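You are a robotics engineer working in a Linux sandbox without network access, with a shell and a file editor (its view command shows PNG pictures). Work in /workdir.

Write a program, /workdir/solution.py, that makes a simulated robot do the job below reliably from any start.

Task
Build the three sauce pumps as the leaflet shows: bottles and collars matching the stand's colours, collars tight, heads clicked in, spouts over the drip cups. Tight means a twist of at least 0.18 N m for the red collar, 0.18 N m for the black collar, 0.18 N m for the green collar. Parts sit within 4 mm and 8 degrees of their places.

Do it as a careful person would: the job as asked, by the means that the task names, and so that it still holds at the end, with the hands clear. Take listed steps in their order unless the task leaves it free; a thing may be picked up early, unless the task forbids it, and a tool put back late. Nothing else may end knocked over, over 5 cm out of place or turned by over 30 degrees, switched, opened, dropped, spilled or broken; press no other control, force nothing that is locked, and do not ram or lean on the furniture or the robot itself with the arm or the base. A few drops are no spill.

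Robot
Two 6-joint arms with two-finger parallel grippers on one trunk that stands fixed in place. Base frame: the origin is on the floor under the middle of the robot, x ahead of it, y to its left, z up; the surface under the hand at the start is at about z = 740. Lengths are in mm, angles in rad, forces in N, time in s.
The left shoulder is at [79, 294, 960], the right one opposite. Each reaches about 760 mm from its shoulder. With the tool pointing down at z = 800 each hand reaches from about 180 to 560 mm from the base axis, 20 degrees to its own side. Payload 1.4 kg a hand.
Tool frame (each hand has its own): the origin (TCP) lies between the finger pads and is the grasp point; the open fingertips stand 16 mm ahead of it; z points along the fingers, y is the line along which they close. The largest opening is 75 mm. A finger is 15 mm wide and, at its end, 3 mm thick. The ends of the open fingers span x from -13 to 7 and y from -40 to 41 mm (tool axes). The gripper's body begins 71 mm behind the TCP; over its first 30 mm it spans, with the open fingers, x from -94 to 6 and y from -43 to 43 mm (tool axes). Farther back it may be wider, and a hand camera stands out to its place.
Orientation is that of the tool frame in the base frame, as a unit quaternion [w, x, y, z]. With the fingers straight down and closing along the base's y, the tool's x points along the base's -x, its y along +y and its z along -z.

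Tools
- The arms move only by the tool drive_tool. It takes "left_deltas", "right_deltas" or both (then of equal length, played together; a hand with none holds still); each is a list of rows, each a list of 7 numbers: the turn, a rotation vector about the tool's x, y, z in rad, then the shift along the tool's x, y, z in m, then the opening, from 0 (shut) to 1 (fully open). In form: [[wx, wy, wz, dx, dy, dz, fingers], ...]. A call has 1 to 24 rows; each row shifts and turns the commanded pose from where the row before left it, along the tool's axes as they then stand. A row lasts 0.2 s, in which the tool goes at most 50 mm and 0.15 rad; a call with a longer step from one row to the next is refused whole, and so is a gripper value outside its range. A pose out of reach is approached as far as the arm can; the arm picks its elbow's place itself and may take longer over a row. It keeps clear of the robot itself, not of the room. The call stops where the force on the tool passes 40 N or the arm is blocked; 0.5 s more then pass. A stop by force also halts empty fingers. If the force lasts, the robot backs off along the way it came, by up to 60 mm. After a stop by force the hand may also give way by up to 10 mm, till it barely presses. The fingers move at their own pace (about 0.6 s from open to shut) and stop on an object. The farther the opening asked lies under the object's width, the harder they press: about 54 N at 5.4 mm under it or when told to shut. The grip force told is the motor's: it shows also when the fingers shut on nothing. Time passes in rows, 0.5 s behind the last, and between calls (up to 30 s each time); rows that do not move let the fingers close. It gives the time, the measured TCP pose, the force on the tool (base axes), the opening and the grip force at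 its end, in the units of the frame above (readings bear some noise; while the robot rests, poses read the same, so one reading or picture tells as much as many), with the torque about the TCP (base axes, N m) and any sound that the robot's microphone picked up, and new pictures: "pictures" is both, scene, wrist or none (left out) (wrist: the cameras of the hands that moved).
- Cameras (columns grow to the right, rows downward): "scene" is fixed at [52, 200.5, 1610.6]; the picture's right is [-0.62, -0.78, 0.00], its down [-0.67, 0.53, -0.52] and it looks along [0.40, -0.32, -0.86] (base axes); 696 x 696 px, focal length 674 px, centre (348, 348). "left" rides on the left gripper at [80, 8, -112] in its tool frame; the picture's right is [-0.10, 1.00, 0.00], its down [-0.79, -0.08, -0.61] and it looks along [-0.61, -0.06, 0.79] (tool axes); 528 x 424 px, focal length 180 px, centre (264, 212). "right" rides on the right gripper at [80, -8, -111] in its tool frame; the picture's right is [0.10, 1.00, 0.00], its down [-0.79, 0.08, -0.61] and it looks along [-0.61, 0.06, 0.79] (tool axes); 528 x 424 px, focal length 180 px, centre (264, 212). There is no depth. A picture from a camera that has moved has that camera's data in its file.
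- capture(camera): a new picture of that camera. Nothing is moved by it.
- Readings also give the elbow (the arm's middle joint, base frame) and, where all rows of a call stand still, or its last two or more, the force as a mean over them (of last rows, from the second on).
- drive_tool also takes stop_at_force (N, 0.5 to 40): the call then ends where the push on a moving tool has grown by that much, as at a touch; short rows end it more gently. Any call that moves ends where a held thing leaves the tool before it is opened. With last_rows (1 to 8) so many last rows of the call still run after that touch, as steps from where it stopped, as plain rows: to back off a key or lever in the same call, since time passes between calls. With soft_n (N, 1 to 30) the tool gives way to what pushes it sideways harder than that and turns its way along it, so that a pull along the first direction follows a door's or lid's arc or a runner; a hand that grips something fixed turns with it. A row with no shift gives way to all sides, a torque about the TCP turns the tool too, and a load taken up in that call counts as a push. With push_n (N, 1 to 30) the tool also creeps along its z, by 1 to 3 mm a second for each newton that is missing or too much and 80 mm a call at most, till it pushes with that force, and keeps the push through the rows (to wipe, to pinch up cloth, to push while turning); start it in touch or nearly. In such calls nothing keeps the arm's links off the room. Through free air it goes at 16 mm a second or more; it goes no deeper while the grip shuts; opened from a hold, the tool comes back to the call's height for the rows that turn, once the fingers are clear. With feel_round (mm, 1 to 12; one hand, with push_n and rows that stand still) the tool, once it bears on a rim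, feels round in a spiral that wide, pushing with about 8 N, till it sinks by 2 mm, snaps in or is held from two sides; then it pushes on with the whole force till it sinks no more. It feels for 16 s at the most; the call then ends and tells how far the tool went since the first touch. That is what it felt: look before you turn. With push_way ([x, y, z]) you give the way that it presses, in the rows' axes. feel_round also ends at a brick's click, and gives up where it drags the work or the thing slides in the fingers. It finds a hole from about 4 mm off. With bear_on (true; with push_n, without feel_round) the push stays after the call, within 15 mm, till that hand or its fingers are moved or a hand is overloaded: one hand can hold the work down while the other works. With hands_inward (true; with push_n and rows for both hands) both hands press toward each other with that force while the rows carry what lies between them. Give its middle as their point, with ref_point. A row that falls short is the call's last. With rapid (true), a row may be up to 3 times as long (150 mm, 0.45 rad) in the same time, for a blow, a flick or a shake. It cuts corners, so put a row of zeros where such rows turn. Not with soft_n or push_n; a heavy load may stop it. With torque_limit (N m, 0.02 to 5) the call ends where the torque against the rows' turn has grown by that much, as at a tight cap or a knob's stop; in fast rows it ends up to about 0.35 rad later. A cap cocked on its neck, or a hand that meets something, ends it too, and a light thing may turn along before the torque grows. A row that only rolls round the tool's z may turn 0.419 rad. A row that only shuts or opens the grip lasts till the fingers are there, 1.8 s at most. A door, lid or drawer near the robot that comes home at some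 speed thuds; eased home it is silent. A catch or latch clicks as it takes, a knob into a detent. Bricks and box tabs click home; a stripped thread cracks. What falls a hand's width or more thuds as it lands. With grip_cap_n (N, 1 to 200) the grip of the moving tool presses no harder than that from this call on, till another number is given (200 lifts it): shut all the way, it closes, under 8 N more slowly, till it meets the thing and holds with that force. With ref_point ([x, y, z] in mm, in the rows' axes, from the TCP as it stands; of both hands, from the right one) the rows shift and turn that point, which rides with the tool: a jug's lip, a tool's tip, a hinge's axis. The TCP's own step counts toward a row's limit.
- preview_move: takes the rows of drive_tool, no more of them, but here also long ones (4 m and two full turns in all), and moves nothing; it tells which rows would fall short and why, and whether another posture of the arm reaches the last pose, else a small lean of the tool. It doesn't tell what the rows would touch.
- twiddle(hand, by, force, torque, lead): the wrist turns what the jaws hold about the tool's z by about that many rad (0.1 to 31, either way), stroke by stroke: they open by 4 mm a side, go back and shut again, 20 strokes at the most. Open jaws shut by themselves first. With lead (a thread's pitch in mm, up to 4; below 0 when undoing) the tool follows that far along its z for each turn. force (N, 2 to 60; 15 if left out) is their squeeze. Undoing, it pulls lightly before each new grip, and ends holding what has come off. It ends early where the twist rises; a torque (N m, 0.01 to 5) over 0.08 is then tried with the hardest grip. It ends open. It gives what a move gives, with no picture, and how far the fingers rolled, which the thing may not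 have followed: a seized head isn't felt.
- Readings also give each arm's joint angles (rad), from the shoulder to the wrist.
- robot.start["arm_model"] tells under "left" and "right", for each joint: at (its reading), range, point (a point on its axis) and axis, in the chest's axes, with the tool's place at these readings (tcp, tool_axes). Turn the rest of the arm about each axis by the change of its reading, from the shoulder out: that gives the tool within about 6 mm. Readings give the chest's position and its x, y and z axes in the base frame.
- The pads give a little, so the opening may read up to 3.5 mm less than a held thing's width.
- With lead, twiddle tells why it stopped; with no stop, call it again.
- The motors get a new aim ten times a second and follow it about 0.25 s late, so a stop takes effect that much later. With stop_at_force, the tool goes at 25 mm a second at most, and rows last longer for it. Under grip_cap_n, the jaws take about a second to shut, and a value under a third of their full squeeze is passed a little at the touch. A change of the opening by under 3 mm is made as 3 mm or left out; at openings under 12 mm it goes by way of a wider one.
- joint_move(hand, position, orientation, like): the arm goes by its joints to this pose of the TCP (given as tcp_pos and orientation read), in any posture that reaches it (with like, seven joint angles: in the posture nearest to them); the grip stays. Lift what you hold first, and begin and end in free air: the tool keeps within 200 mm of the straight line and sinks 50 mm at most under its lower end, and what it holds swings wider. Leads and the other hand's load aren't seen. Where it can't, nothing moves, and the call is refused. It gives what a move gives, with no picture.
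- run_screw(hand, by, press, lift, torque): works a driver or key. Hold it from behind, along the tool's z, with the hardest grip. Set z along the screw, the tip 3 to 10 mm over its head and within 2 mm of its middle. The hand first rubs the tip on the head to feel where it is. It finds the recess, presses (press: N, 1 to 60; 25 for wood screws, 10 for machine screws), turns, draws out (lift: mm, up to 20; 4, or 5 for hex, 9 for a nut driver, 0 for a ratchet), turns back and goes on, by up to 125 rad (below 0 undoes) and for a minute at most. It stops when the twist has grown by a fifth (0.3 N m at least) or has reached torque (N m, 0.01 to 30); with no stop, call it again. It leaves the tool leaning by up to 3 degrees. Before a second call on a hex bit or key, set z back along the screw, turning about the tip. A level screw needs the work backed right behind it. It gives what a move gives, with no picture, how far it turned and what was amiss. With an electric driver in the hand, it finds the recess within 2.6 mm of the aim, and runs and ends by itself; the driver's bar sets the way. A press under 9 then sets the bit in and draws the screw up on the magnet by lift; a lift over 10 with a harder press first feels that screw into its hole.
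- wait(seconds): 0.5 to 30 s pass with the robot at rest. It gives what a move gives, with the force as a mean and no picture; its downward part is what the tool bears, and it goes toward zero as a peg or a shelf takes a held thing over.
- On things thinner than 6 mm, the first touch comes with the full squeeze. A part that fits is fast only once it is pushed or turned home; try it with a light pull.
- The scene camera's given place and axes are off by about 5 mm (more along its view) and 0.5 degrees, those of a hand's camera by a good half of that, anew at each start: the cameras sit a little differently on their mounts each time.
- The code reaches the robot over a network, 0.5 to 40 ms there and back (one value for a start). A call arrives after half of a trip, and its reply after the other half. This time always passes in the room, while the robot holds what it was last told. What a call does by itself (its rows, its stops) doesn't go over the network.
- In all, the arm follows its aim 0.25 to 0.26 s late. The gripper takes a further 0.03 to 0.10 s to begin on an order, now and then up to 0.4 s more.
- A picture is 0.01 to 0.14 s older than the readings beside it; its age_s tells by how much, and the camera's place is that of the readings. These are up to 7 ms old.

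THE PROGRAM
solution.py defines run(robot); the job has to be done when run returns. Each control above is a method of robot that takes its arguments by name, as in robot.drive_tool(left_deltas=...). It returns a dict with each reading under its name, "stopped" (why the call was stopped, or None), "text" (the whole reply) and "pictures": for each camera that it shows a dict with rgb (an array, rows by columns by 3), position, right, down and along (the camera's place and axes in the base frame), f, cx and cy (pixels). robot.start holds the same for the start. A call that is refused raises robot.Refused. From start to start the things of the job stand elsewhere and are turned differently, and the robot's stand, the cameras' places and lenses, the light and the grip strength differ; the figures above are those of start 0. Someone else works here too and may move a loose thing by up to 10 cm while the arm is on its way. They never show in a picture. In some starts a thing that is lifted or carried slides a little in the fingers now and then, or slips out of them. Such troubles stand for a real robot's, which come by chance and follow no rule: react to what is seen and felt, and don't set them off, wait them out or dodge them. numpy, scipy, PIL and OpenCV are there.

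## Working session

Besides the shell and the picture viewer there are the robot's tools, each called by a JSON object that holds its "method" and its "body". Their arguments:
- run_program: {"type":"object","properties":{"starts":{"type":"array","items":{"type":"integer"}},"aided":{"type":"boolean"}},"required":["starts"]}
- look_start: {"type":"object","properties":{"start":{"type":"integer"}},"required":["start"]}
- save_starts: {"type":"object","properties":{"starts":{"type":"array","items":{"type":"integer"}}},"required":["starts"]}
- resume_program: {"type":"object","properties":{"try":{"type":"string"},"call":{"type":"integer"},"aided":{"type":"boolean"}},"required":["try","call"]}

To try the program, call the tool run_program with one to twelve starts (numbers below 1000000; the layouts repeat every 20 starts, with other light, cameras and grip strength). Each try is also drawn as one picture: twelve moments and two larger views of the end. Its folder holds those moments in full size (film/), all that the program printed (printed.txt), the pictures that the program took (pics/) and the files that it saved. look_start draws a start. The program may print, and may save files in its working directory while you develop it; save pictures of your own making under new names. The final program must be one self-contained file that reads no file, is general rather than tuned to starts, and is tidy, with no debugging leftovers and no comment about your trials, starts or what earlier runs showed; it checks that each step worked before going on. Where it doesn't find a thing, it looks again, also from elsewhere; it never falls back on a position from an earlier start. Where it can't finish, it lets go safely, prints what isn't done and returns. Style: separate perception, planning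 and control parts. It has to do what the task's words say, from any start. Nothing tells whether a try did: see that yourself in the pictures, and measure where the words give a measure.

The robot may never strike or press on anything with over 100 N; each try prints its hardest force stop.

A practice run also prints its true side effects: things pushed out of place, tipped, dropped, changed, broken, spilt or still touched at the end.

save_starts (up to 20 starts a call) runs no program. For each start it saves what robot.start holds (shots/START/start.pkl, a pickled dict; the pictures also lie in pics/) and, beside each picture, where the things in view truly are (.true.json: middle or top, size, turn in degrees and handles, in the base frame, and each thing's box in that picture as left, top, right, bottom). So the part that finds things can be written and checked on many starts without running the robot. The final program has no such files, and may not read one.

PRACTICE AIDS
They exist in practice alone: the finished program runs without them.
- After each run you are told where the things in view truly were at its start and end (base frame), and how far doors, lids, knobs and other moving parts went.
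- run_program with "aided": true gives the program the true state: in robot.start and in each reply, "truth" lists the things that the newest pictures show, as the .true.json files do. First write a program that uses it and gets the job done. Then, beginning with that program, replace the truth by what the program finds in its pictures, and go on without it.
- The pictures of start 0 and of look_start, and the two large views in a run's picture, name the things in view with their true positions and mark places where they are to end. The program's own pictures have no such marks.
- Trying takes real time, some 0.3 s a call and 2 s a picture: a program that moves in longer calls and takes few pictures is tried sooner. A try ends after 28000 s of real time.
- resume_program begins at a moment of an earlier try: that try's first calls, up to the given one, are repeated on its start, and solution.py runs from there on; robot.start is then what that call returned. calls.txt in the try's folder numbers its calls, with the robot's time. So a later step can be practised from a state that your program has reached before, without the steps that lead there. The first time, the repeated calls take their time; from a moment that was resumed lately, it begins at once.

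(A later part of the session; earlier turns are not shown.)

```bash
cd /workdir; cat src/g_paths.py src/h_grasps.py | head -c 29000
```

```text
from f_track import *

# ======================================================================================================================
# Planning: clearances, paths and places to look from
# ======================================================================================================================


def clearances(points, bodies, reach):
    """The distance from each point to the table or the nearest body, cut off at reach."""
    flat = points.reshape(-1, 3)
    out = np.minimum(flat[:, 2] - TABLE_Z, reach)
    low, high = flat.min(0) - reach, flat.max(0) + reach
    for body in bodies:
        corners = apply(body.pose, body.shape.corners)
        a, b = corners.min(0), corners.max(0)
        if (a < high).all() and (b > low).all():
            near = np.flatnonzero(flat[:, 2] < b[2] + reach)
            near = near[((flat[near, :2] > a[:2] - reach) & (flat[near, :2] < b[:2] + reach)).all(-1)]
            if len(near):
                out[near] = np.minimum(out[near], body.distance(flat[near], reach))
    return out.reshape(points.shape[:-1])


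def ridges_of(bodies):
    """The ridges that stand clear of the board."""
    ridges = np.vstack([np.c_[apply(b.pose, b.shape.ridges[:, :3]), b.shape.ridges[:, 3]] for b in bodies])
    return ridges[ridges[:, 2] > PLATE_Z + 4]


def ridge_clearances(tools, openings, ridges, reach, bulk=0.0):
    """The distance from the hand at each pose to the nearest ridge, which could slip between the points on its skin."""
    middles, out = apply(tools, np.array([0, 0, -80.0])), np.full(len(tools), float(reach))
    centre = middles.mean(0)
    ridges = ridges[norm(ridges[:, :3] - centre) < norm(middles - centre).max() + 145 + reach]
    local = apply(inverse(tools), ridges[:, :3])
    pose, ridge = np.nonzero((np.abs(local[..., 1]) < 70 + reach) & (np.abs(local[..., 0]) < 112 + reach)
                             & (local[..., 2] < FINGERTIP + 6 + reach))
    distance = GRIPPER.distance(local[pose, ridge], np.broadcast_to(openings, len(tools))[pose], reach + 5, bulk)
    np.minimum.at(out, pose, distance - ridges[ridge, 3])
    return out


def tool_pose(position, azimuth, pitch, roll=0.0):
    """Fingers down, then tipped outward by pitch toward the azimuth and rolled about themselves."""
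    return frame(rot_about(EZ, azimuth) @ rot_about(EY, np.pi - np.asarray(pitch)) @ rot_about(EZ, roll), position)


def link_clearances(arm, q, bodies, reach):
    joints = arm.model.links(q)
    spots = [(1, 2, t, LINK_RADII[1]) for t in (0.3, 0.55, 0.8)] + [(2, 3, 0, 42), (2, 3, 1, 35), (3, 4, 1, 42)]
    centres = np.stack([joints[:, a] + t * (joints[:, b] - joints[:, a]) for a, b, t, _ in spots], 1)
    return (clearances(centres, bodies, reach + LINK_RADII[1]) - [spot[3] for spot in spots]).min(1)


class Space:
    """The room as one arm, with what it holds, has to keep clear of it."""

    def __init__(self, world, arm, without=()):
        self.arm = arm
        self.bodies = world.bodies(without) + world.unseen + world.other(arm).bodies()
        self.ridges = ridges_of(world.bodies(without))
        self.points = GRIPPER.points(arm.opening)
        if arm.held:
            self.points = np.vstack([self.points, apply(arm.in_hand, arm.held.skin)])

    def clearance(self, q, reach):
        arm, tools = self.arm, self.arm.model.tool(q)
        return np.min([clearances(apply(tools, self.points), self.bodies, reach).min(1),
                       ridge_clearances(tools, arm.opening, self.ridges, reach),
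                       link_clearances(arm, q, self.bodies, reach), 3 * arm.chain.body_room(arm.chain.forward(q))], 0)


def joint_way(a, b):
    """About how far the hand's outer parts travel between two postures."""
    return norm((b - a) * (480, 420, 380, 230, 170, 110))


def ways_out(arm, tool):
    """Directions in which the hand may get clear from a pose."""
    back, home = -tool[:3, 2], unit((arm.root - tool[:3, 3]) * (1, 1, 0))
    return unit([EZ, back, EZ + back, EZ + home, 0.3 * EZ + home, EZ + np.cross(EZ, home), EZ - np.cross(EZ, home)])


def plan_path(space, goal):
    """Postures from the arm's present one to the goal, with free straight ways between them; None without any."""
    arm, ends = space.arm, np.array([space.arm.q, goal])
    folded = np.concatenate([ends + (0, a, b, c, 0, 0) for a, b, c in (
        (-0.12, 0, 0), (-0.3, 0, 0.15), (-0.6, 0.3, 0.2), (-0.9, 0.6, 0.2), (-0.2, -0.3, 0.3))])
    for margin, slope, count in ((18, 0.12, 2), (14, 0.06, 7), (7, 0.02, 7)):
        moved, room = arm.model.solve(np.array([shift(length * way) @ tool for tool in arm.model.tool(ends)
                                                for way in ways_out(arm, tool)[:count] for length in (30, 70, 130)]))
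        between = np.vstack([moved[room > 0.02], np.clip(folded, JOINT_LOW + 0.08, JOINT_HIGH - 0.08)])
        path = shortest_path(space, ends, between, margin, slope)
        if path is not None:
            return path
    return None


def shortest_path(space, ends, between, margin, slope):
    """Near its ends a path has to gain clearance only at the slope, till it has the margin."""
    end_room = space.clearance(ends, margin)

    def clear(q):
        needed = np.minimum(margin, (end_room - 1.5 + slope * joint_way(q[:, None], ends)).min(1))
        return space.clearance(q, margin) >= needed - 1e-6

    def free(a, b):
        q = np.linspace(a, b, int(joint_way(a, b) / 14) + 3)
        return all(clear(part).all() for part in (q[1::4], q))

    nodes = np.vstack([ends, between[clear(between)]])
    cost, checked = joint_way(nodes[:, None], nodes) + 40, {}
    while True:
        distance, previous = dijkstra(cost, indices=0, return_predecessors=True)
        if not np.isfinite(distance[1]):
            return None
        route = [1]
        while route[0] != 0:
            route.insert(0, previous[route[0]])
        for a, b in zip(route, route[1:]):
            if (a, b) not in checked:
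                checked[a, b] = free(nodes[a], nodes[b])
            if not checked[a, b]:
                cost[a, b] = cost[b, a] = 0
                break
        else:
            return nodes[route]


def plan_retreat(space):
    """A short way up or back that keeps the hand clearest of all, from wherever it has stopped."""
    arm, shares, options = space.arm, np.linspace(0, 1, 7)[:, None], []
    for length, way in itertools.product((70, 35), ways_out(arm, arm.tool)[:4]):
        q, room = arm.model.solve(shift(shares * length * way) @ arm.model.tool(arm.q))
        if room.min() > min(room[0], 0.02) - 0.01:
            clearance = space.clearance(q, 12)
            options.append((clearance[1:].min() + clearance.mean() + length / 35, q))
    return max(options, key=lambda option: option[0], default=(0, np.array([arm.q, arm.q])))[1]


def sight_quality(view, points, poses, mask):
    """From 0 to 1: how well a camera at each of the poses would show each point; mask is where its own hand stands."""
    pixels, depth = view.project(points, poses)
    column, row = np.moveaxis(np.clip(pixels, 0, view.size - 1).astype(int), -1, 0)
    off_axis = norm(pixels - view.centre) / view.focal
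    return view.inside(pixels, depth, 14) * ~mask[row, column] / (1 + (depth * (1 + 0.25 * off_axis) / 300) ** 3)


def plan_look(world, arm, sample_view, points, earlier, heights, random):
    """Postures, the best first, from which the hand's camera shows these points well and from new sides.

    earlier lists the eye and the quality at each point of the views that there are already.
    """
    count, space = 1500, Space(world, arm)
    low, high = points.min(0)[:2] - (230, 170), points.max(0)[:2] + (40, 170)
    position = np.c_[random.uniform(low, high, (count, 2)), random.uniform(*heights, count)]
    azimuth = heading(position - arm.root) + random.uniform(-0.8, 0.8, count)
    tools = tool_pose(position, azimuth, random.uniform(-0.3, 0.9, count), random.uniform(-2.2, 2.2, count))
    q, room = arm.model.solve(tools)
    usable = (room > 0.1) & (norm((position - arm.root)[:, :2]) > 260)
    q, cameras = q[usable], tools[usable] @ arm.mount
    if not len(q):
        return
    quality = sight_quality(sample_view, points, cameras, sample_view.covered(sample_view.own_hand, 8))
    directions = unit(cameras[:, None, :3, 3] - points)
    worth = quality / (1 + sum(seen for _, seen in earlier) ** 2 / 4)
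    for eye, seen in earlier:
        worth = worth * (1 - np.minimum(1, 1.5 * seen) * np.exp(12 * (np.sum(directions * unit(eye - points), -1) - 1)))
    effort = 1 + joint_way(q, arm.q) / 2500
    best = np.argsort(-worth.sum(1) / effort)[:60]
    best = best[space.clearance(q[best], 30) >= 25][:20]
    gain = np.array([worth[k] @ in_sight(space.bodies, cameras[k, :3, 3], points) for k in best])
    for k in np.argsort(-gain / effort[best]):
        yield q[best[k]], gain[k]


def in_sight(bodies, eye, points, depth=25.0):
    """Whether nothing stands between the eye and each point, the last bit of the way aside."""
    return first_hits(bodies, eye, points - eye)[0] > 1 - depth / norm(points - eye)
from g_paths import *

# ======================================================================================================================
# Planning: how a part is taken, and by way of which resting places it gets to its goal
# ======================================================================================================================

PAD_X, FINGER_ROOM, WAYS_IN = -1.0, 6.0, np.array([40.0, 52, 65, 80, 95, 115])
REGRASP_COST, AWKWARD_COST, NO_WAY = 4.0, 16.0, 1e3
MOST_SKEW, DEEPEST = 28 * DEG, 13.0


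@dataclass
class Grips:
    """A table of grips: the tool's pose in the part's frame, the width between the pads, and what speaks against it."""
    tools: np.ndarray
    widths: np.ndarray
    costs: np.ndarray
    sites: np.ndarray


def grip_sites(kind):
    """Places to pinch: the point, the closing directions, the width there and a cost."""
    def around(axis, count, span):
        return list(rot_about(axis, np.arange(count) * span / count) @ (EY if axis is not EY else EX))

    if kind.name == "drip cup":
        return [(on_axis(CUP_HEIGHT - 1), [EY], 2 * CUP_RADIUS, 0)]
    if kind.name == "bottle":
        return [(on_axis(z), [EY], 2 * BOTTLE_HALF, cost) for z, cost in ((68, 0), (54, 0.2), (36, 0.4))] + [
            (on_axis(BOTTLE_HEIGHT - 7), around(EZ, 6, np.pi / 2), 2 * NECK_RADIUS, 0.8)]
    if kind.name == "tube":
        return [(on_axis(z), [EY], 2 * TUBE_RADIUS, cost) for z, cost in ((106, 0), (111, 0.1), (115, 0.5), (80, 0.3))
                ] + [(on_axis(z), [EY], 8, cost) for z, cost in ((48, 1.0), (30, 1.5), (12, 2.0))]
    if kind.name == "collar":
        return [(on_axis(z), [EY], 2 * COLLAR_RADIUS, cost) for z, cost in ((9, 0), (12, 0.6))]
    if kind.name == "spring":
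        return [(on_axis(z), [EY], 2 * SPRING_RADIUS, cost) for z, cost in ((28, 0), (22, 0.1), (32, 0.5))]
    knob, spout = on_axis((STEM_HEIGHT + HEAD_HEIGHT) / 2), SPOUT_BEND - SPOUT_ROOT
    return ([(knob + z * EZ, around(EZ, 24, 2 * np.pi), 2 * KNOB_RADIUS, cost) for z, cost in ((1, 0), (-5, 0.6))] +
            [(knob + 10.5 * way, [EZ, -EZ], HEAD_HEIGHT - STEM_HEIGHT, 1.2) for way in (EY, -EY, -EX)] +
            [(SPOUT_ROOT + t * spout, around(unit(spout), 16, 2 * np.pi), 2 * SPOUT_RADIUS, cost)
             for t, cost in ((0.37, 0.6), (0.62, 1.4))] +
            [(on_axis(16), around(EZ, 12, 2 * np.pi), 2 * STEM_RADIUS, 1.0)])


def misses(kind, tools, points):
    """For each tool pose in a part's frame: whether these points on the hand stay out of the part."""
    placed = apply(tools, points)
    return kind.shape.distance(placed.reshape(-1, 3), 1).reshape(placed.shape[:2]).min(1) > -0.3


def make_grips(kind):
    rows = []
    for site, closings, width, cost in grip_sites(kind):
        for closing, (depth, extra) in itertools.product(closings, ((3, 0), (7, 0.1), (10.5, 0.4), (12.5, 1.2))):
            start = -EZ if abs(closing[2]) < 0.9 else EY
            axes = rot_about(closing, np.arange(24 if kind.turns == 1 else 36) * (15 if kind.turns == 1 else 10) * DEG)
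            axes = axes @ axes_from(start - closing * (start @ closing), closing)
            tools = frame(axes, site - axes @ (PAD_X, 0, depth))
            tools = tools[misses(kind, tools, np.vstack([GRIPPER.points(width + 0.5), GRIPPER.finger_points(width + 5)]))]
            fingers = np.vstack([GRIPPER.finger_points(width + gap) for gap in (1, 6, 12)])
            risks = sum(0.8 * ~misses(kind, tools @ shift(error), fingers) for error in 3 * np.array([EX, -EX, EZ]))
            rows += [(tool, width, cost + extra + risk, site) for tool, risk in zip(tools, risks)]
    return Grips(*map(np.array, zip(*rows)))


GRIP_TABLES = {}


def grips_of(kind):
    if kind.name not in GRIP_TABLES:
        GRIP_TABLES[kind.name] = make_grips(kind)
    return GRIP_TABLES[kind.name]


def symmetries(kind):
    """The motions in a part's own frame that leave it looking the same."""
    count = kind.turns or 30
    turns = upright(np.zeros(3), np.arange(count) * 2 * np.pi / count)
    flip = frame(rot(np.pi * EX), on_axis(SPRING_HEIGHT))
    return np.concatenate([turns, turns @ flip]) if kind is SPRING else turns


@dataclass(eq=False)
class Berth:
    """A pose at which a part lies or may be let go; the straight way down to it is lift long.

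    Where something guides the part, this way is the only one. An open berth is a free place on the board.
    """
    pose: np.ndarray
    lift: float = 25.0
    cost: float = 0.0
    guided: bool = False
    open: bool = False


@dataclass
class Hold:
    """One way to take a part from a berth or to leave it there.

    closing is the direction in the part that the pads will draw into line with themselves.
    """
    arm: ArmState
    berth: Berth
    tool: np.ndarray
    part_pose: np.ndarray
    width: float
    site: np.ndarray
    closing: np.ndarray
    hand_way: np.ndarray = None
    part_way: np.ndarray = None
    opening: float = 0.0


def posture_cost(arm, tools):
    q, room = arm.model.solve(tools)
    return np.where(room > 0.03, 1.5 * (1 - ramp(room, 0.03, 0.3)) ** 2, NO_WAY), q


def crowding(clearance):
    return np.where(clearance > 0.6, 1.5 * (1 - ramp(clearance, 0.6, 5)) ** 2, NO_WAY)


class Table:
    """What each grip costs one arm at one berth, for each of the part's symmetries."""

    def __init__(self, router, arm, berth, grips):
        self.router, self.arm, self.berth, self.grips = router, arm, berth, grips
        self.part_poses = berth.pose @ router.symmetries
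        self.costs = np.full((len(grips.tools), len(self.part_poses)), NO_WAY)
        grip, turn = np.nonzero(router.above_ground(berth, grips, self.part_poses))
        tools = self.part_poses[turn] @ grips.tools[grip]
        if len(tools):
            here, _ = posture_cost(arm, tools)
            above, _ = posture_cost(arm, shift(berth.lift * EZ) @ tools)
            slant = 1 + tools[:, 2, 2]
            hooked = 8 * ramp(np.abs(tools[:, 2, 1]), 0.25, 0.6) * berth.guided
            self.costs[grip, turn] = (here + 0.5 * above + berth.cost + 1.2 * slant + hooked + router.bad_memories(tools)
                                      + 0.8 * np.maximum(-tools[:, 2, 0], 0))
        self.checked, self.holds = np.zeros(self.costs.shape, bool), {}

    def best(self):
        return self.costs.min(1)

    def hold(self, grip):
        turn = self.costs[grip].argmin()
        return self.holds.get((grip, turn))

    def examine(self, grip, rank):
        """Brings the room into the cost of this grip and of its rivals; rank is each grip's cost elsewhere."""
        turn = self.costs[grip].argmin()
        if self.checked[grip, turn]:
            pose = self.part_poses[turn]
            tool = pose @ self.grips.tools[grip]
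            hold = Hold(self.arm, self.berth, tool, pose, self.grips.widths[grip], apply(pose, self.grips.sites[grip]),
                        tool[:3, 1])
            self.costs[grip, turn] += self.router.find_ways(hold)
            self.holds[grip, turn] = hold
            return
        total = np.where(self.checked, np.inf, self.costs + rank[:, None])
        total[grip, turn] = -1
        batch = np.argsort(total, axis=None)[:150]
        grips, turns = np.unravel_index(batch[total.ravel()[batch] < NO_WAY], total.shape)
        tools = self.part_poses[turns] @ self.grips.tools[grips]
        self.costs[grips, turns] += crowding(self.router.hand_clearance(tools, self.grips.widths[grips] + 5))
        self.checked[grips, turns] = True


def skewed_width(width, tools, closings):
    """How wide a part is for pads that stand askew to it."""
    return width + 14 * np.sin(angle_between(tools[..., :3, 1], closings))


def hand_points(tools, openings):
    """Points on the hand at tool poses, each with its own opening."""
    side = np.zeros((len(GRIPPER.points(0)), 3))
    side[:2 * len(GRIPPER.finger_skin), 1] = np.repeat([0.5, -0.5], len(GRIPPER.finger_skin))
    local = GRIPPER.points(0) + np.reshape(openings, (-1, 1, 1)) * side
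    return local @ np.swapaxes(tools[:, :3, :3], 1, 2) + tools[:, None, :3, 3]


def hand_clearances(tools, openings, bodies, ridges, bulk=3.0):
    """The room about the hand at tool poses. Its body, which lies farther from the tool's point, needs bulk more."""
    points = hand_points(tools, openings)
    thicker = np.where(np.arange(points.shape[1]) < 2 * len(GRIPPER.finger_skin), 0, bulk)
    room = (clearances(points, bodies, 9) - thicker).min(1)
    free = room > 0
    if free.any():
        openings = np.broadcast_to(openings, len(tools))[free]
        room[free] = np.minimum(room[free], ridge_clearances(tools[free], openings, ridges, 9, bulk - 1) - 1)
    return room


class Router:
    """Plans the grips and resting places by which one part gets to one of its goals.

    It shuns the tool poses that have failed. It plans as if the parts that it is ignoring were gone, and as if the
    foreseen bodies were there.
    """

    def __init__(self, world, part, goals, random, failed=(), ignoring=(), foreseen=()):
        self.world, self.part, self.kind, self.goals, self.random = world, part, part.kind, goals, random
        self.failed = failed
        self.grips, self.symmetries = grips_of(part.kind), symmetries(part.kind)
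        self.bodies = world.bodies([part, *ignoring]) + list(foreseen)
        self.ridges = ridges_of(self.bodies)
        self.loose = [b for b in self.bodies if isinstance(b, Part) and b.station is None]
        self.firm = [b for b in self.bodies if b not in self.loose]
        self.tables, self.ground_cache, self.stops = {}, {}, []

    def above_ground(self, berth, grips, part_poses):
        """Which grips keep the hand's outermost points above the part's own lowest level."""
        floor = 0.0 if berth.open else TABLE_Z
        key = (id(grips), *np.round(berth.pose[2, :3], 3), round(berth.pose[2, 3] - floor, 1))
        if key not in self.ground_cache:
            up = np.einsum("sj,gjk->gsk", part_poses[:, 2], grips.tools)
            lowest = (up[..., :3] @ GRIPPER.extremes.T).min(-1) + up[..., 3]
            tips = up[..., 3] + up[..., 2] * FINGERTIP - np.abs(up[..., 1]) * (grips.widths[:, None] / 2 + 5)
            self.ground_cache[key] = np.minimum(lowest, tips) > floor + 0.5
        return self.ground_cache[key]

    def bad_memories(self, tools):
        """What it costs that these tool poses are like ones that have failed."""
        return sum(2.5 * np.exp(-norm(pose_step(failed, tools) / np.repeat([0.35, 15], 3)) ** 2) for failed in self.failed)

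    def hand_clearance(self, tools, openings):
        return hand_clearances(tools, openings, self.bodies, self.ridges)

    def find_ways(self, hold):
        """Fills in how the open hand and the held part come and go; gives what that adds to the cost."""
        back, own = -hold.tool[:3, 2], Body(self.kind.shape, hold.part_pose)
        steps = np.array([0, 0.1, 0.25, 0.45, 0.7, 1])[:, None]

        def along(way, shares):
            tools = shift(shares * way) @ hold.tool
            posture, q = posture_cost(hold.arm, tools)
            return tools, posture.max() + crowding(link_clearances(hold.arm, q[[0, -1]], self.bodies, 15).min() - 6)

        def far_enough(direction):
            """The shortest way after which the hand may open, shut or rise without meeting the part."""
            for way in WAYS_IN[:, None] * direction:
                tools = shift(way + np.outer((0, 0, 0, 15, 30, 45), EZ)) @ hold.tool
                if own.distance(hand_points(tools, (0, 25, 50, *[span + 10] * 3)).reshape(-1, 3), 12).min() > 10:
                    return [way]
            return []

        options, span = [], skewed_width(hold.width, hold.tool, hold.closing)
        for way, room in itertools.product(sum(map(far_enough, unit([back, back + EZ, EZ])), []), (FINGER_ROOM, 3)):
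            opening = min(span + 2 * room, MAX_OPENING)
            tools, cost = along(way, steps)
            if cost < NO_WAY:
                cost += 0.5 * crowding(self.hand_clearance(tools, opening).min()) + 0.1 * (FINGER_ROOM - room)
                cost += crowding(own.distance(hand_points(tools, opening).reshape(-1, 3), 9).min() + 1.5)
                options.append((cost, way, opening))
        hand_cost, hold.hand_way, hold.opening = min(options, key=lambda option: option[0], default=(NO_WAY, None, 0))
        if hand_cost >= NO_WAY:
            return NO_WAY
        options, skin = [], apply(hold.part_pose, self.kind.skin)
        for extra, way in self.part_ways(hold):
            shares = np.linspace(0, 1, int(norm(way) / 7) + 2)[:, None]
            tools, cost = along(way, shares)
            if cost < NO_WAY and self.hand_clearance(tools, hold.width).min() > 0.3:
                if not hold.berth.guided:
                    swept = skin + (shares * way)[:, None]
                    firm, loose = (clearances(swept, bodies, 8).min(1) for bodies in (self.firm, self.loose))
                    cost += NO_WAY * (firm.min() < min(firm[0], 0) - 1.5 or firm[-1] < 4)
                    cost += 0.4 * np.clip(min(loose[0], 0) - 1 - loose.min(), 0, 6)
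                options.append((cost + extra, way))
                if cost < 0.5:
                    break
        part_cost, hold.part_way = min(options, key=lambda option: option[0], default=(NO_WAY, None))
        return 0.3 * (hand_cost + part_cost) if part_cost < NO_WAY else NO_WAY

    def part_ways(self, hold):
        yield 0, hold.berth.lift * EZ
        if not hold.berth.guided and not hold.berth.open:
            sideways = circle_points(np.zeros(3), EZ, 1, 10)[0]
            yield 1, 45 * unit(EZ - hold.tool[:3, 2])
            yield 2, 22 * unit(EZ - hold.tool[:3, 2])
            yield 2, 18 * EZ
            for length, rise in ((45, 30), (70, 22), (110, 22)):
                for way in sideways[np.argsort(sideways[:, 0])]:
                    yield 1.5 + length / 50, length * way + rise * EZ

    def table(self, arm, berth, grips):
        if (arm, berth, id(grips)) not in self.tables:
            self.tables[arm, berth, id(grips)] = Table(self, arm, berth, grips)
        return self.tables[arm, berth, id(grips)]

    def free_places(self, count, farthest=125):
        """Berths on the board at which the part may be put down."""
        rests = [up for up in self.kind.rests if up[2] > -0.9 or self.kind.turns == 1]
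        rests = [up for up in rests if up[2] < 0.9 or self.kind.name not in ("tube", "head")]
        rests = [up for up in rests if up[2] > 0.9 or self.kind.name not in ("collar", "spring")]
        if self.kind.name == "bottle" and self.part.pose[2, 2] > 0.7:
            rests = rests[:1]
        spots = np.c_[self.random.uniform((-135, -335), (farthest, 335), (1500, 2)), np.zeros(1500)]
        spots = spots[ground(spots) == 0]
        turns = rot_about(EZ, self.random.uniform(0, 2 * np.pi, len(spots))) @ np.array(
            [rot_between(up, EZ) if up[2] > -0.9 else rot(np.pi * EX) for up in rests])[np.arange(len(spots)) % len(rests)]
        poses = frame(turns, spots - turns @ self.kind.shape.centre)
        corners = apply(poses, self.kind.corners)
        poses = shift(-corners[..., 2].min(1)[:, None] * EZ) @ poses
        poses = poses[(np.abs(corners[..., :2]) < BOARD_HALF - 8).all((1, 2))]
        outline = apply(poses, self.kind.skin[::4])
        room = np.minimum.reduce([body.distance(outline.reshape(-1, 3), 40) for body in self.bodies[1:]])
        room = room.reshape(len(poses), -1).min(1)
        return [Berth(poses[k], cost=0.02 * (40 - room[k]) + 1.5 * (poses[k][2, 2] < -0.9), open=True)
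                for k in np.argsort(-room * self.random.uniform(0.6, 1, len(room)))[:count] if room[k] > 8]

    def _cheapest(self, grips, arms, first):
        """The cheapest chain of (table, grip, each grip's cost elsewhere) as far as the tables know, and its cost."""
        def lowest(entries):
            costs = np.array([cost for cost, _ in entries])
            return costs.min(0), [entries[k][1] for k in costs.argmin(0)]

        def onward(arm, table_of, stop_costs):
            entries = [(table_of(goal).best(), (goal, None)) for goal in self.goals]
            entries += [(table_of(stop).best() + cost, (stop, rest)) for stop, (cost, rest) in stop_costs.items()]
            return lowest(entries)

        def leaving(berth, ahead):
            options = []
            for arm, (cost, links) in ahead.items():
                rank = cost + self.grips.costs
                total = self.table(arm, berth, self.grips).best() + rank
                options.append((total.min(), arm, total.argmin(), rank, links[total.argmin()]))
            return min(options, key=lambda option: option[0])

        def chain(berth, option):
            _, arm, grip, rank, link = option
            taken = self.table(arm, berth, self.grips)
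            return [(taken, grip, rank)] + arrival(arm, self.grips, grip, link, taken.best() + self.grips.costs)

        def arrival(arm, table, grip, link, rank):
            berth, rest = link
            return [(self.table(arm, berth, table), grip, rank)] + (chain(berth, rest) if rest else [])

        stop_costs, earlier = {}, {}
        for _ in range(3 if self.stops else 1 if first else 0):
            ahead = {arm: onward(arm, lambda b: self.table(arm, b, self.grips), stop_costs) for arm in self.world.arms}
            earlier, stop_costs = stop_costs, {}
            for stop in self.stops:
                option = leaving(stop, ahead)
                stop_costs[stop] = (option[0] + REGRASP_COST, option)
        if first:
            option = leaving(first, {arm: ahead[arm] for arm in arms})
            return option[0], chain(first, option)
        cost, links = onward(arms[0], lambda b: self.table(arms[0], b, grips), earlier)
        return cost[0], arrival(arms[0], grips, 0, links[0], np.zeros(1))

    def _search(self, grips, arms, first, limit):
        for _ in range(limit):
            cost, chain = self._cheapest(grips, arms, first)
            if cost >= NO_WAY:
                break
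            open_links = [link for link in chain if link[0].hold(link[1]) is None]
            if not open_links:
                return cost, [table.hold(grip) for table, grip, _ in chain]
            for table, grip, rank in open_links:
                before = table.costs[grip].min()
                table.examine(grip, rank)
                if table.costs[grip].min() > before + 1:
                    break
        return NO_WAY, []

    def _plan(self, grips, arms, first):
        best = self._search(grips, arms, first, 150)
        if best[0] > REGRASP_COST + 3 and not self.goals[0].open:
            if best[0] >= NO_WAY or not self.stops:
                self.stops += self.free_places(60)
            best = min(best, self._search(grips, arms, first, 400), key=lambda result: result[0])
        return best

    def _breed(self, arm, berth):
        """Holds for a tight spot, with their merits: grips of the table that are turned and shifted bit by bit to fit."""
        random, count = self.random, 12000
        grip = random.integers(len(self.grips.tools), size=count)
        poses = berth.pose @ random.choice(self.symmetries, count)
        plain, widths = poses @ self.grips.tools[grip], self.grips.widths[grip]
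        sites = (poses @ shift(self.grips.sites[grip]))[:, :3, 3]
        depths = np.sum((sites - plain[:, :3, 3]) * plain[:, :3, 2], -1)
        low, high = np.array([*[-MOST_SKEW] * 3, -4, 0, 3]), np.array([*[MOST_SKEW] * 3, 3, 0, DEEPEST])

        def tools_of(k, genes):
            return frame(plain[k, :3, :3] @ rot(genes[:, :3]), sites[k]) @ shift(-genes[:, 3:])

        def judge(k, genes):
            tools = tools_of(k, genes)
            (q, room), openings = arm.model.solve(tools), skewed_width(widths[k], tools, plain[k, :3, 1]) + 7
            points, skew = hand_points(t
```

```bash
cd /workdir; sed -n '/def _breed/,$p' src/h_grasps.py; cat src/i_plans.py
```

```text
    def _breed(self, arm, berth):
        """Holds for a tight spot, with their merits: grips of the table that are turned and shifted bit by bit to fit."""
        random, count = self.random, 12000
        grip = random.integers(len(self.grips.tools), size=count)
        poses = berth.pose @ random.choice(self.symmetries, count)
        plain, widths = poses @ self.grips.tools[grip], self.grips.widths[grip]
        sites = (poses @ shift(self.grips.sites[grip]))[:, :3, 3]
        depths = np.sum((sites - plain[:, :3, 3]) * plain[:, :3, 2], -1)
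        low, high = np.array([*[-MOST_SKEW] * 3, -4, 0, 3]), np.array([*[MOST_SKEW] * 3, 3, 0, DEEPEST])

        def tools_of(k, genes):
            return frame(plain[k, :3, :3] @ rot(genes[:, :3]), sites[k]) @ shift(-genes[:, 3:])

        def judge(k, genes):
            tools = tools_of(k, genes)
            (q, room), openings = arm.model.solve(tools), skewed_width(widths[k], tools, plain[k, :3, 1]) + 7
            points, skew = hand_points(tools, openings), angle_between(tools[:, :3, 1], plain[k, :3, 1])
            around = clearances(points, self.bodies, 6)
            own = self.part.distance(points.reshape(-1, 3), 6).reshape(len(k), -1).min(1)
            free = np.min([around.min(1), ridge_clearances(tools, openings, self.ridges, 6) - 1, 2 * own,
                           link_clearances(arm, q, self.bodies, 15) - 6, 100 * (room - 0.025)], 0)
            return (free - 0.004 * np.maximum(3 - around, 0).sum(1) - 8 * skew ** 2 - 9 * (skew > MOST_SKEW)
                    - 0.4 * self.grips.costs[grip[k]] - 0.5 * self.bad_memories(tools))

        genes = np.c_[random.normal(0, 0.12, (count, 3)), np.full(count, PAD_X), np.zeros(count), depths]
        tools = tools_of(np.arange(count), genes)
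        k = np.flatnonzero((arm.model.solve(tools)[1] > -0.04) & (apply(tools, GRIPPER.extremes)[..., 2].min(1) > -16))[:700]
        if not len(k):
            return []
        genes, merits = genes[k], judge(k, genes[k])
        for age, survivors in enumerate(np.repeat((48, 30, 18), 6)):
            best = np.argsort(-merits)[:survivors]
            k, genes, merits = k[best], genes[best], merits[best]
            young = np.clip(genes + 0.89 ** age * random.normal(0, (0.12, 0.12, 0.12, 2, 0, 2), (5, len(k), 6)), low, high)
            rivals = np.vstack([merits, judge(np.tile(k, 5), young.reshape(-1, 6)).reshape(5, -1)])
            genes, merits = np.vstack([genes[None], young])[rivals.argmax(0), np.arange(len(k))], rivals.max(0)
        return [(merit, Hold(arm, berth, tool, poses[j], widths[j], sites[j], plain[j, :3, 1]))
                for merit, j, tool in zip(merits, k, tools_of(k, genes)) if merit > -4]

    def _snatch(self, berth):
        """The cost and the one hold that gets the part out of a tight spot, wherever it goes from there."""
        bred = [entry for arm in self.world.arms for entry in self._breed(arm, berth)]
        return min([(AWKWARD_COST - merit + self.find_ways(hold), [hold]) for merit, hold in bred] + [(NO_WAY, [])],
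                   key=lambda plan: plan[0])

    def aim_at_free_places(self, away_from=None):
        """Takes for its goals the free places on the near half of the board, those near a point aside."""
        self.goals = [place for place in self.free_places(90, 20)
                      if away_from is None or norm(place.pose[:3, 3] - away_from) > 130][:50]
        return self

    def cost_of_taking(self):
        """What it costs to lift the part from where it lies, wherever it is to go."""
        berth = berth_of(self.part)
        self.goals = [berth]
        return self._search(self.grips, self.world.arms, berth, 150)[0] / 2

    def plan_taking(self):
        """The cost and the holds, taking and leaving by turns, from where the part lies."""
        berth = berth_of(self.part)
        plan = self._plan(self.grips, self.world.arms, berth)
        return plan if plan[0] < AWKWARD_COST else min(plan, self._snatch(berth), key=lambda plan: plan[0])

    def plan_leaving(self, arm):
        """The same for a part that the arm holds already. If the fingers are in the way, it is let go from higher up."""
        held = Grips(inverse(arm.in_hand)[None], np.array([arm.opening + 1]), np.zeros(1), arm.site[None])
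        cost, holds = self._plan(held, [arm], None)
        if holds:
            return cost, holds
        places = self.goals if self.goals[0].open else self.stops
        places += [replace(place, pose=shift(6 * EZ) @ place.pose, cost=place.cost + 3) for place in places[:50]]
        return self._search(held, [arm], None, 400)


def berth_of(part):
    """Where a part lies, and how far it has to go straight up to be free."""
    axis = apply(part.pose, np.outer(np.linspace(0, part.shape.corners[:, 2].max(), 12), EZ))
    holder = {TUBE: (RACK_X, RACK_TOP), SPRING: (PEG_X, PEG_TOP), HEAD: (SOCKET_X, SOCKET_TOP)}.get(part.kind)
    if holder and abs(part.pose[2, 2]) > 0.85:
        x, top = holder
        if any(((norm(axis[:, :2] - (x, y)) < 8) & (np.abs(axis[:, 2] - top) < 8)).any() for y in HOLDER_YS):
            return Berth(part.pose, top + 14 - axis[:, 2].min(), guided=True)
    if any(norm(part.middle[:2] - (POCKET_X, y)) < 30 for y in STATION_Y.values()):
        lowest = apply(part.pose, part.kind.corners)[:, 2].min()
        return Berth(part.pose, max(FITTINGS[part.kind.name].mouth + 14 - lowest, 25), guided=True)
    return Berth(part.pose, 45.0)
from h_grasps import *

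# ======================================================================================================================
# Planning: where parts go in the pumps, and the strokes that turn them there
# ======================================================================================================================


def spout_headings(world, head, colour):
    """Headings from which the spout can be swung over its cup without meeting another pump."""
    others = [part for part in world.parts if part.station not in (None, colour)]
    headings = [SPOUT_HEADING]
    for way in (1, -1):
        for angle in SPOUT_HEADING + way * np.arange(1, 14) * 10 * DEG:
            pose = upright(world.spot("head", colour, FITTINGS["head"].seat), angle)
            if clearances(apply(pose, head.skin), others, 10).min() < 8:
                break
            headings.append(angle)
    return np.array(headings)


def berths_in_pump(world, part, colour):
    name = part.kind.name
    fitting = FITTINGS[name]
    headings = spout_headings(world, part, colour) if part.kind is HEAD else [SPOUT_HEADING]
    return [Berth(upright(world.spot(name, colour, fitting.seat + drop), angle),
                  lift=max(fitting.mouth + 12 - fitting.seat - drop, 25), guided=True,
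                  cost=2.4 * (drop - fitting.drops[0]) / (fitting.drops[-1] + 1) + 0.4 * abs(angle - SPOUT_HEADING))
            for drop in fitting.drops for angle in headings]


def plumb(pose, point):
    """The pose stood upright about a point in its own frame."""
    return turned(pose, rot_between(pose[:3, 2], EZ), apply(pose, point))


def tool_over(arm, tip, target):
    """The tool's pose at which the held part stands plumb with its tip at the target."""
    pose = plumb(arm.held.pose, tip)
    if arm.held.kind.turns == 4:
        pose = turned(pose, rot(-wrap(heading(pose[:3, 0]), np.pi / 2) * EZ), apply(pose, tip))
    return shift(target - apply(pose, tip)) @ pose @ inverse(arm.in_hand)


def plan_sighting(world, arm, sample_view, stack, mouth):
    """A pose beside the mouth from which the hand's camera sees the most of it past the held part; None without any."""
    tools = np.array([tool_over(arm, np.zeros(3), point) for point in circle_points(mouth + 12 * EZ, EZ, 28, 8)[0]])
    q, room = arm.model.solve(tools)
    free = (room > 0.02) & (Space(world, arm).clearance(q, 8) > 5)

    def shown(tool):
        view = copy.copy(sample_view)
        view.pose = tool @ arm.mount
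        return len(Edges(view, stack[:1], stack + [Body(arm.held.shape, tool @ arm.in_hand)]))

    return max(tools[free], key=shown, default=None)


class Hunch:
    """Where a mouth may truly lie from where it seems to be. It is least sure along the line of sight."""

    STEP = 0.2

    def __init__(self, sight, play):
        self.sight, self.play = unit(sight), play
        self.along, aside = np.mgrid[-30:31, -30:31] * self.STEP
        self.offsets = np.stack([aside, self.along, 0 * aside], -1) @ axes_from(EZ, sight).T
        self.odds = (1 + ((self.along / 1.3) ** 2 + (aside / 0.5) ** 2) / 3) ** -2.5
        self.drifts = []

    def aim(self):
        """The offset to start from, given that the tip drifts aside as it is lowered."""
        chance = ndimage.gaussian_filter(self.odds, np.hypot(0.4, self.play / 2) / self.STEP, mode="constant")
        return self.offsets.reshape(-1, 3)[chance.argmax()] - sum(self.drifts) / (len(self.drifts) + 0.8)

    def rule_out(self, start, offset):
        """Takes in that the tip, lowered from one offset from the mouth, has met the rim at another."""
        self.drifts.append((offset - start) * (1, 1, 0))
        self.odds *= 0.1 + 0.9 * ramp(norm((self.offsets - offset)[..., :2]), self.play - 0.3, self.play + 0.5)

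    def feel_depth(self, offset):
        """Takes in the height at which the tip seems to be while it lies on the rim."""
        along = offset[2] * norm(self.sight[:2]) / min(self.sight[2], -0.1)
        P('  depth says', along)  #dbg
        self.odds *= (1 + ((self.along - along) * self.sight[2] / 0.55) ** 2 / 3) ** -1.5


@dataclass
class Stroke:
    """A grip about a seated part's axis, given for an axis through the origin, and the angle that it can swing by."""
    arm: ArmState
    grip: np.ndarray
    hand_way: np.ndarray
    opening: float
    angle: float


def plan_towing(world, way):
    """A hold on a free peg or socket, by which the board can be slid along a way; None without any."""
    bodies, options = world.bodies(), []
    pins = [(np.array([x, y, z]), width) for x, z, width in ((SOCKET_X, 17, 18.4), (PEG_X, 10, 8.6)) for y in HOLDER_YS]
    for arm, (pin, width) in itertools.product(world.arms, pins):
        if clearances(pin[None], world.loose(), 20)[0] > 15:
            azimuths, tilts = np.mgrid[-180:180:15, 0:21:10].reshape(2, -1) * DEG
            tools = tool_pose(pin, azimuths, tilts) @ shift((-PAD_X, 0, -10))
            costs = sum(posture_cost(arm, shift(offset) @ tools)[0] for offset in (0 * EZ, 50 * EZ, way))
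            costs += sum(crowding(hand_clearances(shift(rise * EZ) @ tools, width + 12, bodies, ridges_of(bodies)))
                         for rise in (0, 20, 50))
            costs += tilts + 2 * np.abs(np.cross(tools[:, :3, 1], unit(way))[:, 2]) + 8 / width + abs(pin[1] + 255) / 200
            tool = tools[costs.argmin()]
            options.append((costs.min(), Hold(arm, None, tool, None, width, pin, tool[:3, 1], 50 * EZ, None, width + 12)))
    cost, hold = min(options, key=lambda option: option[0], default=(NO_WAY, None))
    return hold if cost < NO_WAY else None


def plan_stroke(world, part, centre, width, wanted):
    """The grip at the centre that turns a part best by the wanted angle about the vertical; None without any."""
    step, opening, options = 5 * DEG, width + 2 * FINGER_ROOM, []
    bodies = world.bodies([part])
    ridges = ridges_of(bodies)
    for arm, tilt, depth in itertools.product(world.arms, np.arange(0, 71, 10) * DEG, (6, 10)):
        azimuths = heading(centre - arm.root) + np.copysign(step, wanted) * np.arange(-26, 27)
        grips = tool_pose(np.zeros(3), azimuths, tilt) @ shift((-PAD_X, 0, -depth))
        tools = shift(centre) @ grips
        cost, q = posture_cost(arm, tools)
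        usable = np.flatnonzero(cost < NO_WAY)
        if not len(usable):
            continue
        room = hand_clearances(tools[usable], opening, bodies, ridges)
        cost[usable] += crowding(room - 1) + crowding(link_clearances(arm, q[usable], bodies, 15) - 6)
        for first in np.flatnonzero(cost < NO_WAY):
            worst = np.maximum.accumulate(cost[first:first + 1 + int(min(abs(wanted), 2.6) / step + 0.99)])
            angles = np.minimum(step * np.arange(len(worst)), abs(wanted))
            total = worst + 0.5 * np.maximum((abs(wanted) + 0.01) / (angles + 0.01), 1 + 2 * (angles < abs(wanted)))
            options.append((total.min() + 0.5 * tilt + 6 * max(tilt - 45 * DEG, 0) + 0.03 * depth, arm, grips[first], angles[total.argmin()]))
    for cost, arm, grip, angle in sorted(options, key=lambda option: option[0]):
        if cost >= NO_WAY:
            break
        for way in 50 * unit([EZ - grip[:3, 2], EZ, -grip[:3, 2]]):
            tools = shift(centre + np.linspace(0, 1, 7)[:, None] * way) @ grip
            shut = part.distance(hand_points(tools[:1], width + 2)[0], 3).min()
            room = hand_clearances(tools, opening, bodies + [part], ridges_of(bodies + [part])).min()
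            if shut > 0 and room > 1.6 and posture_cost(arm, tools)[0].max() < NO_WAY:
                return Stroke(arm, grip, way, opening, np.copysign(angle, wanted))
    return None
```

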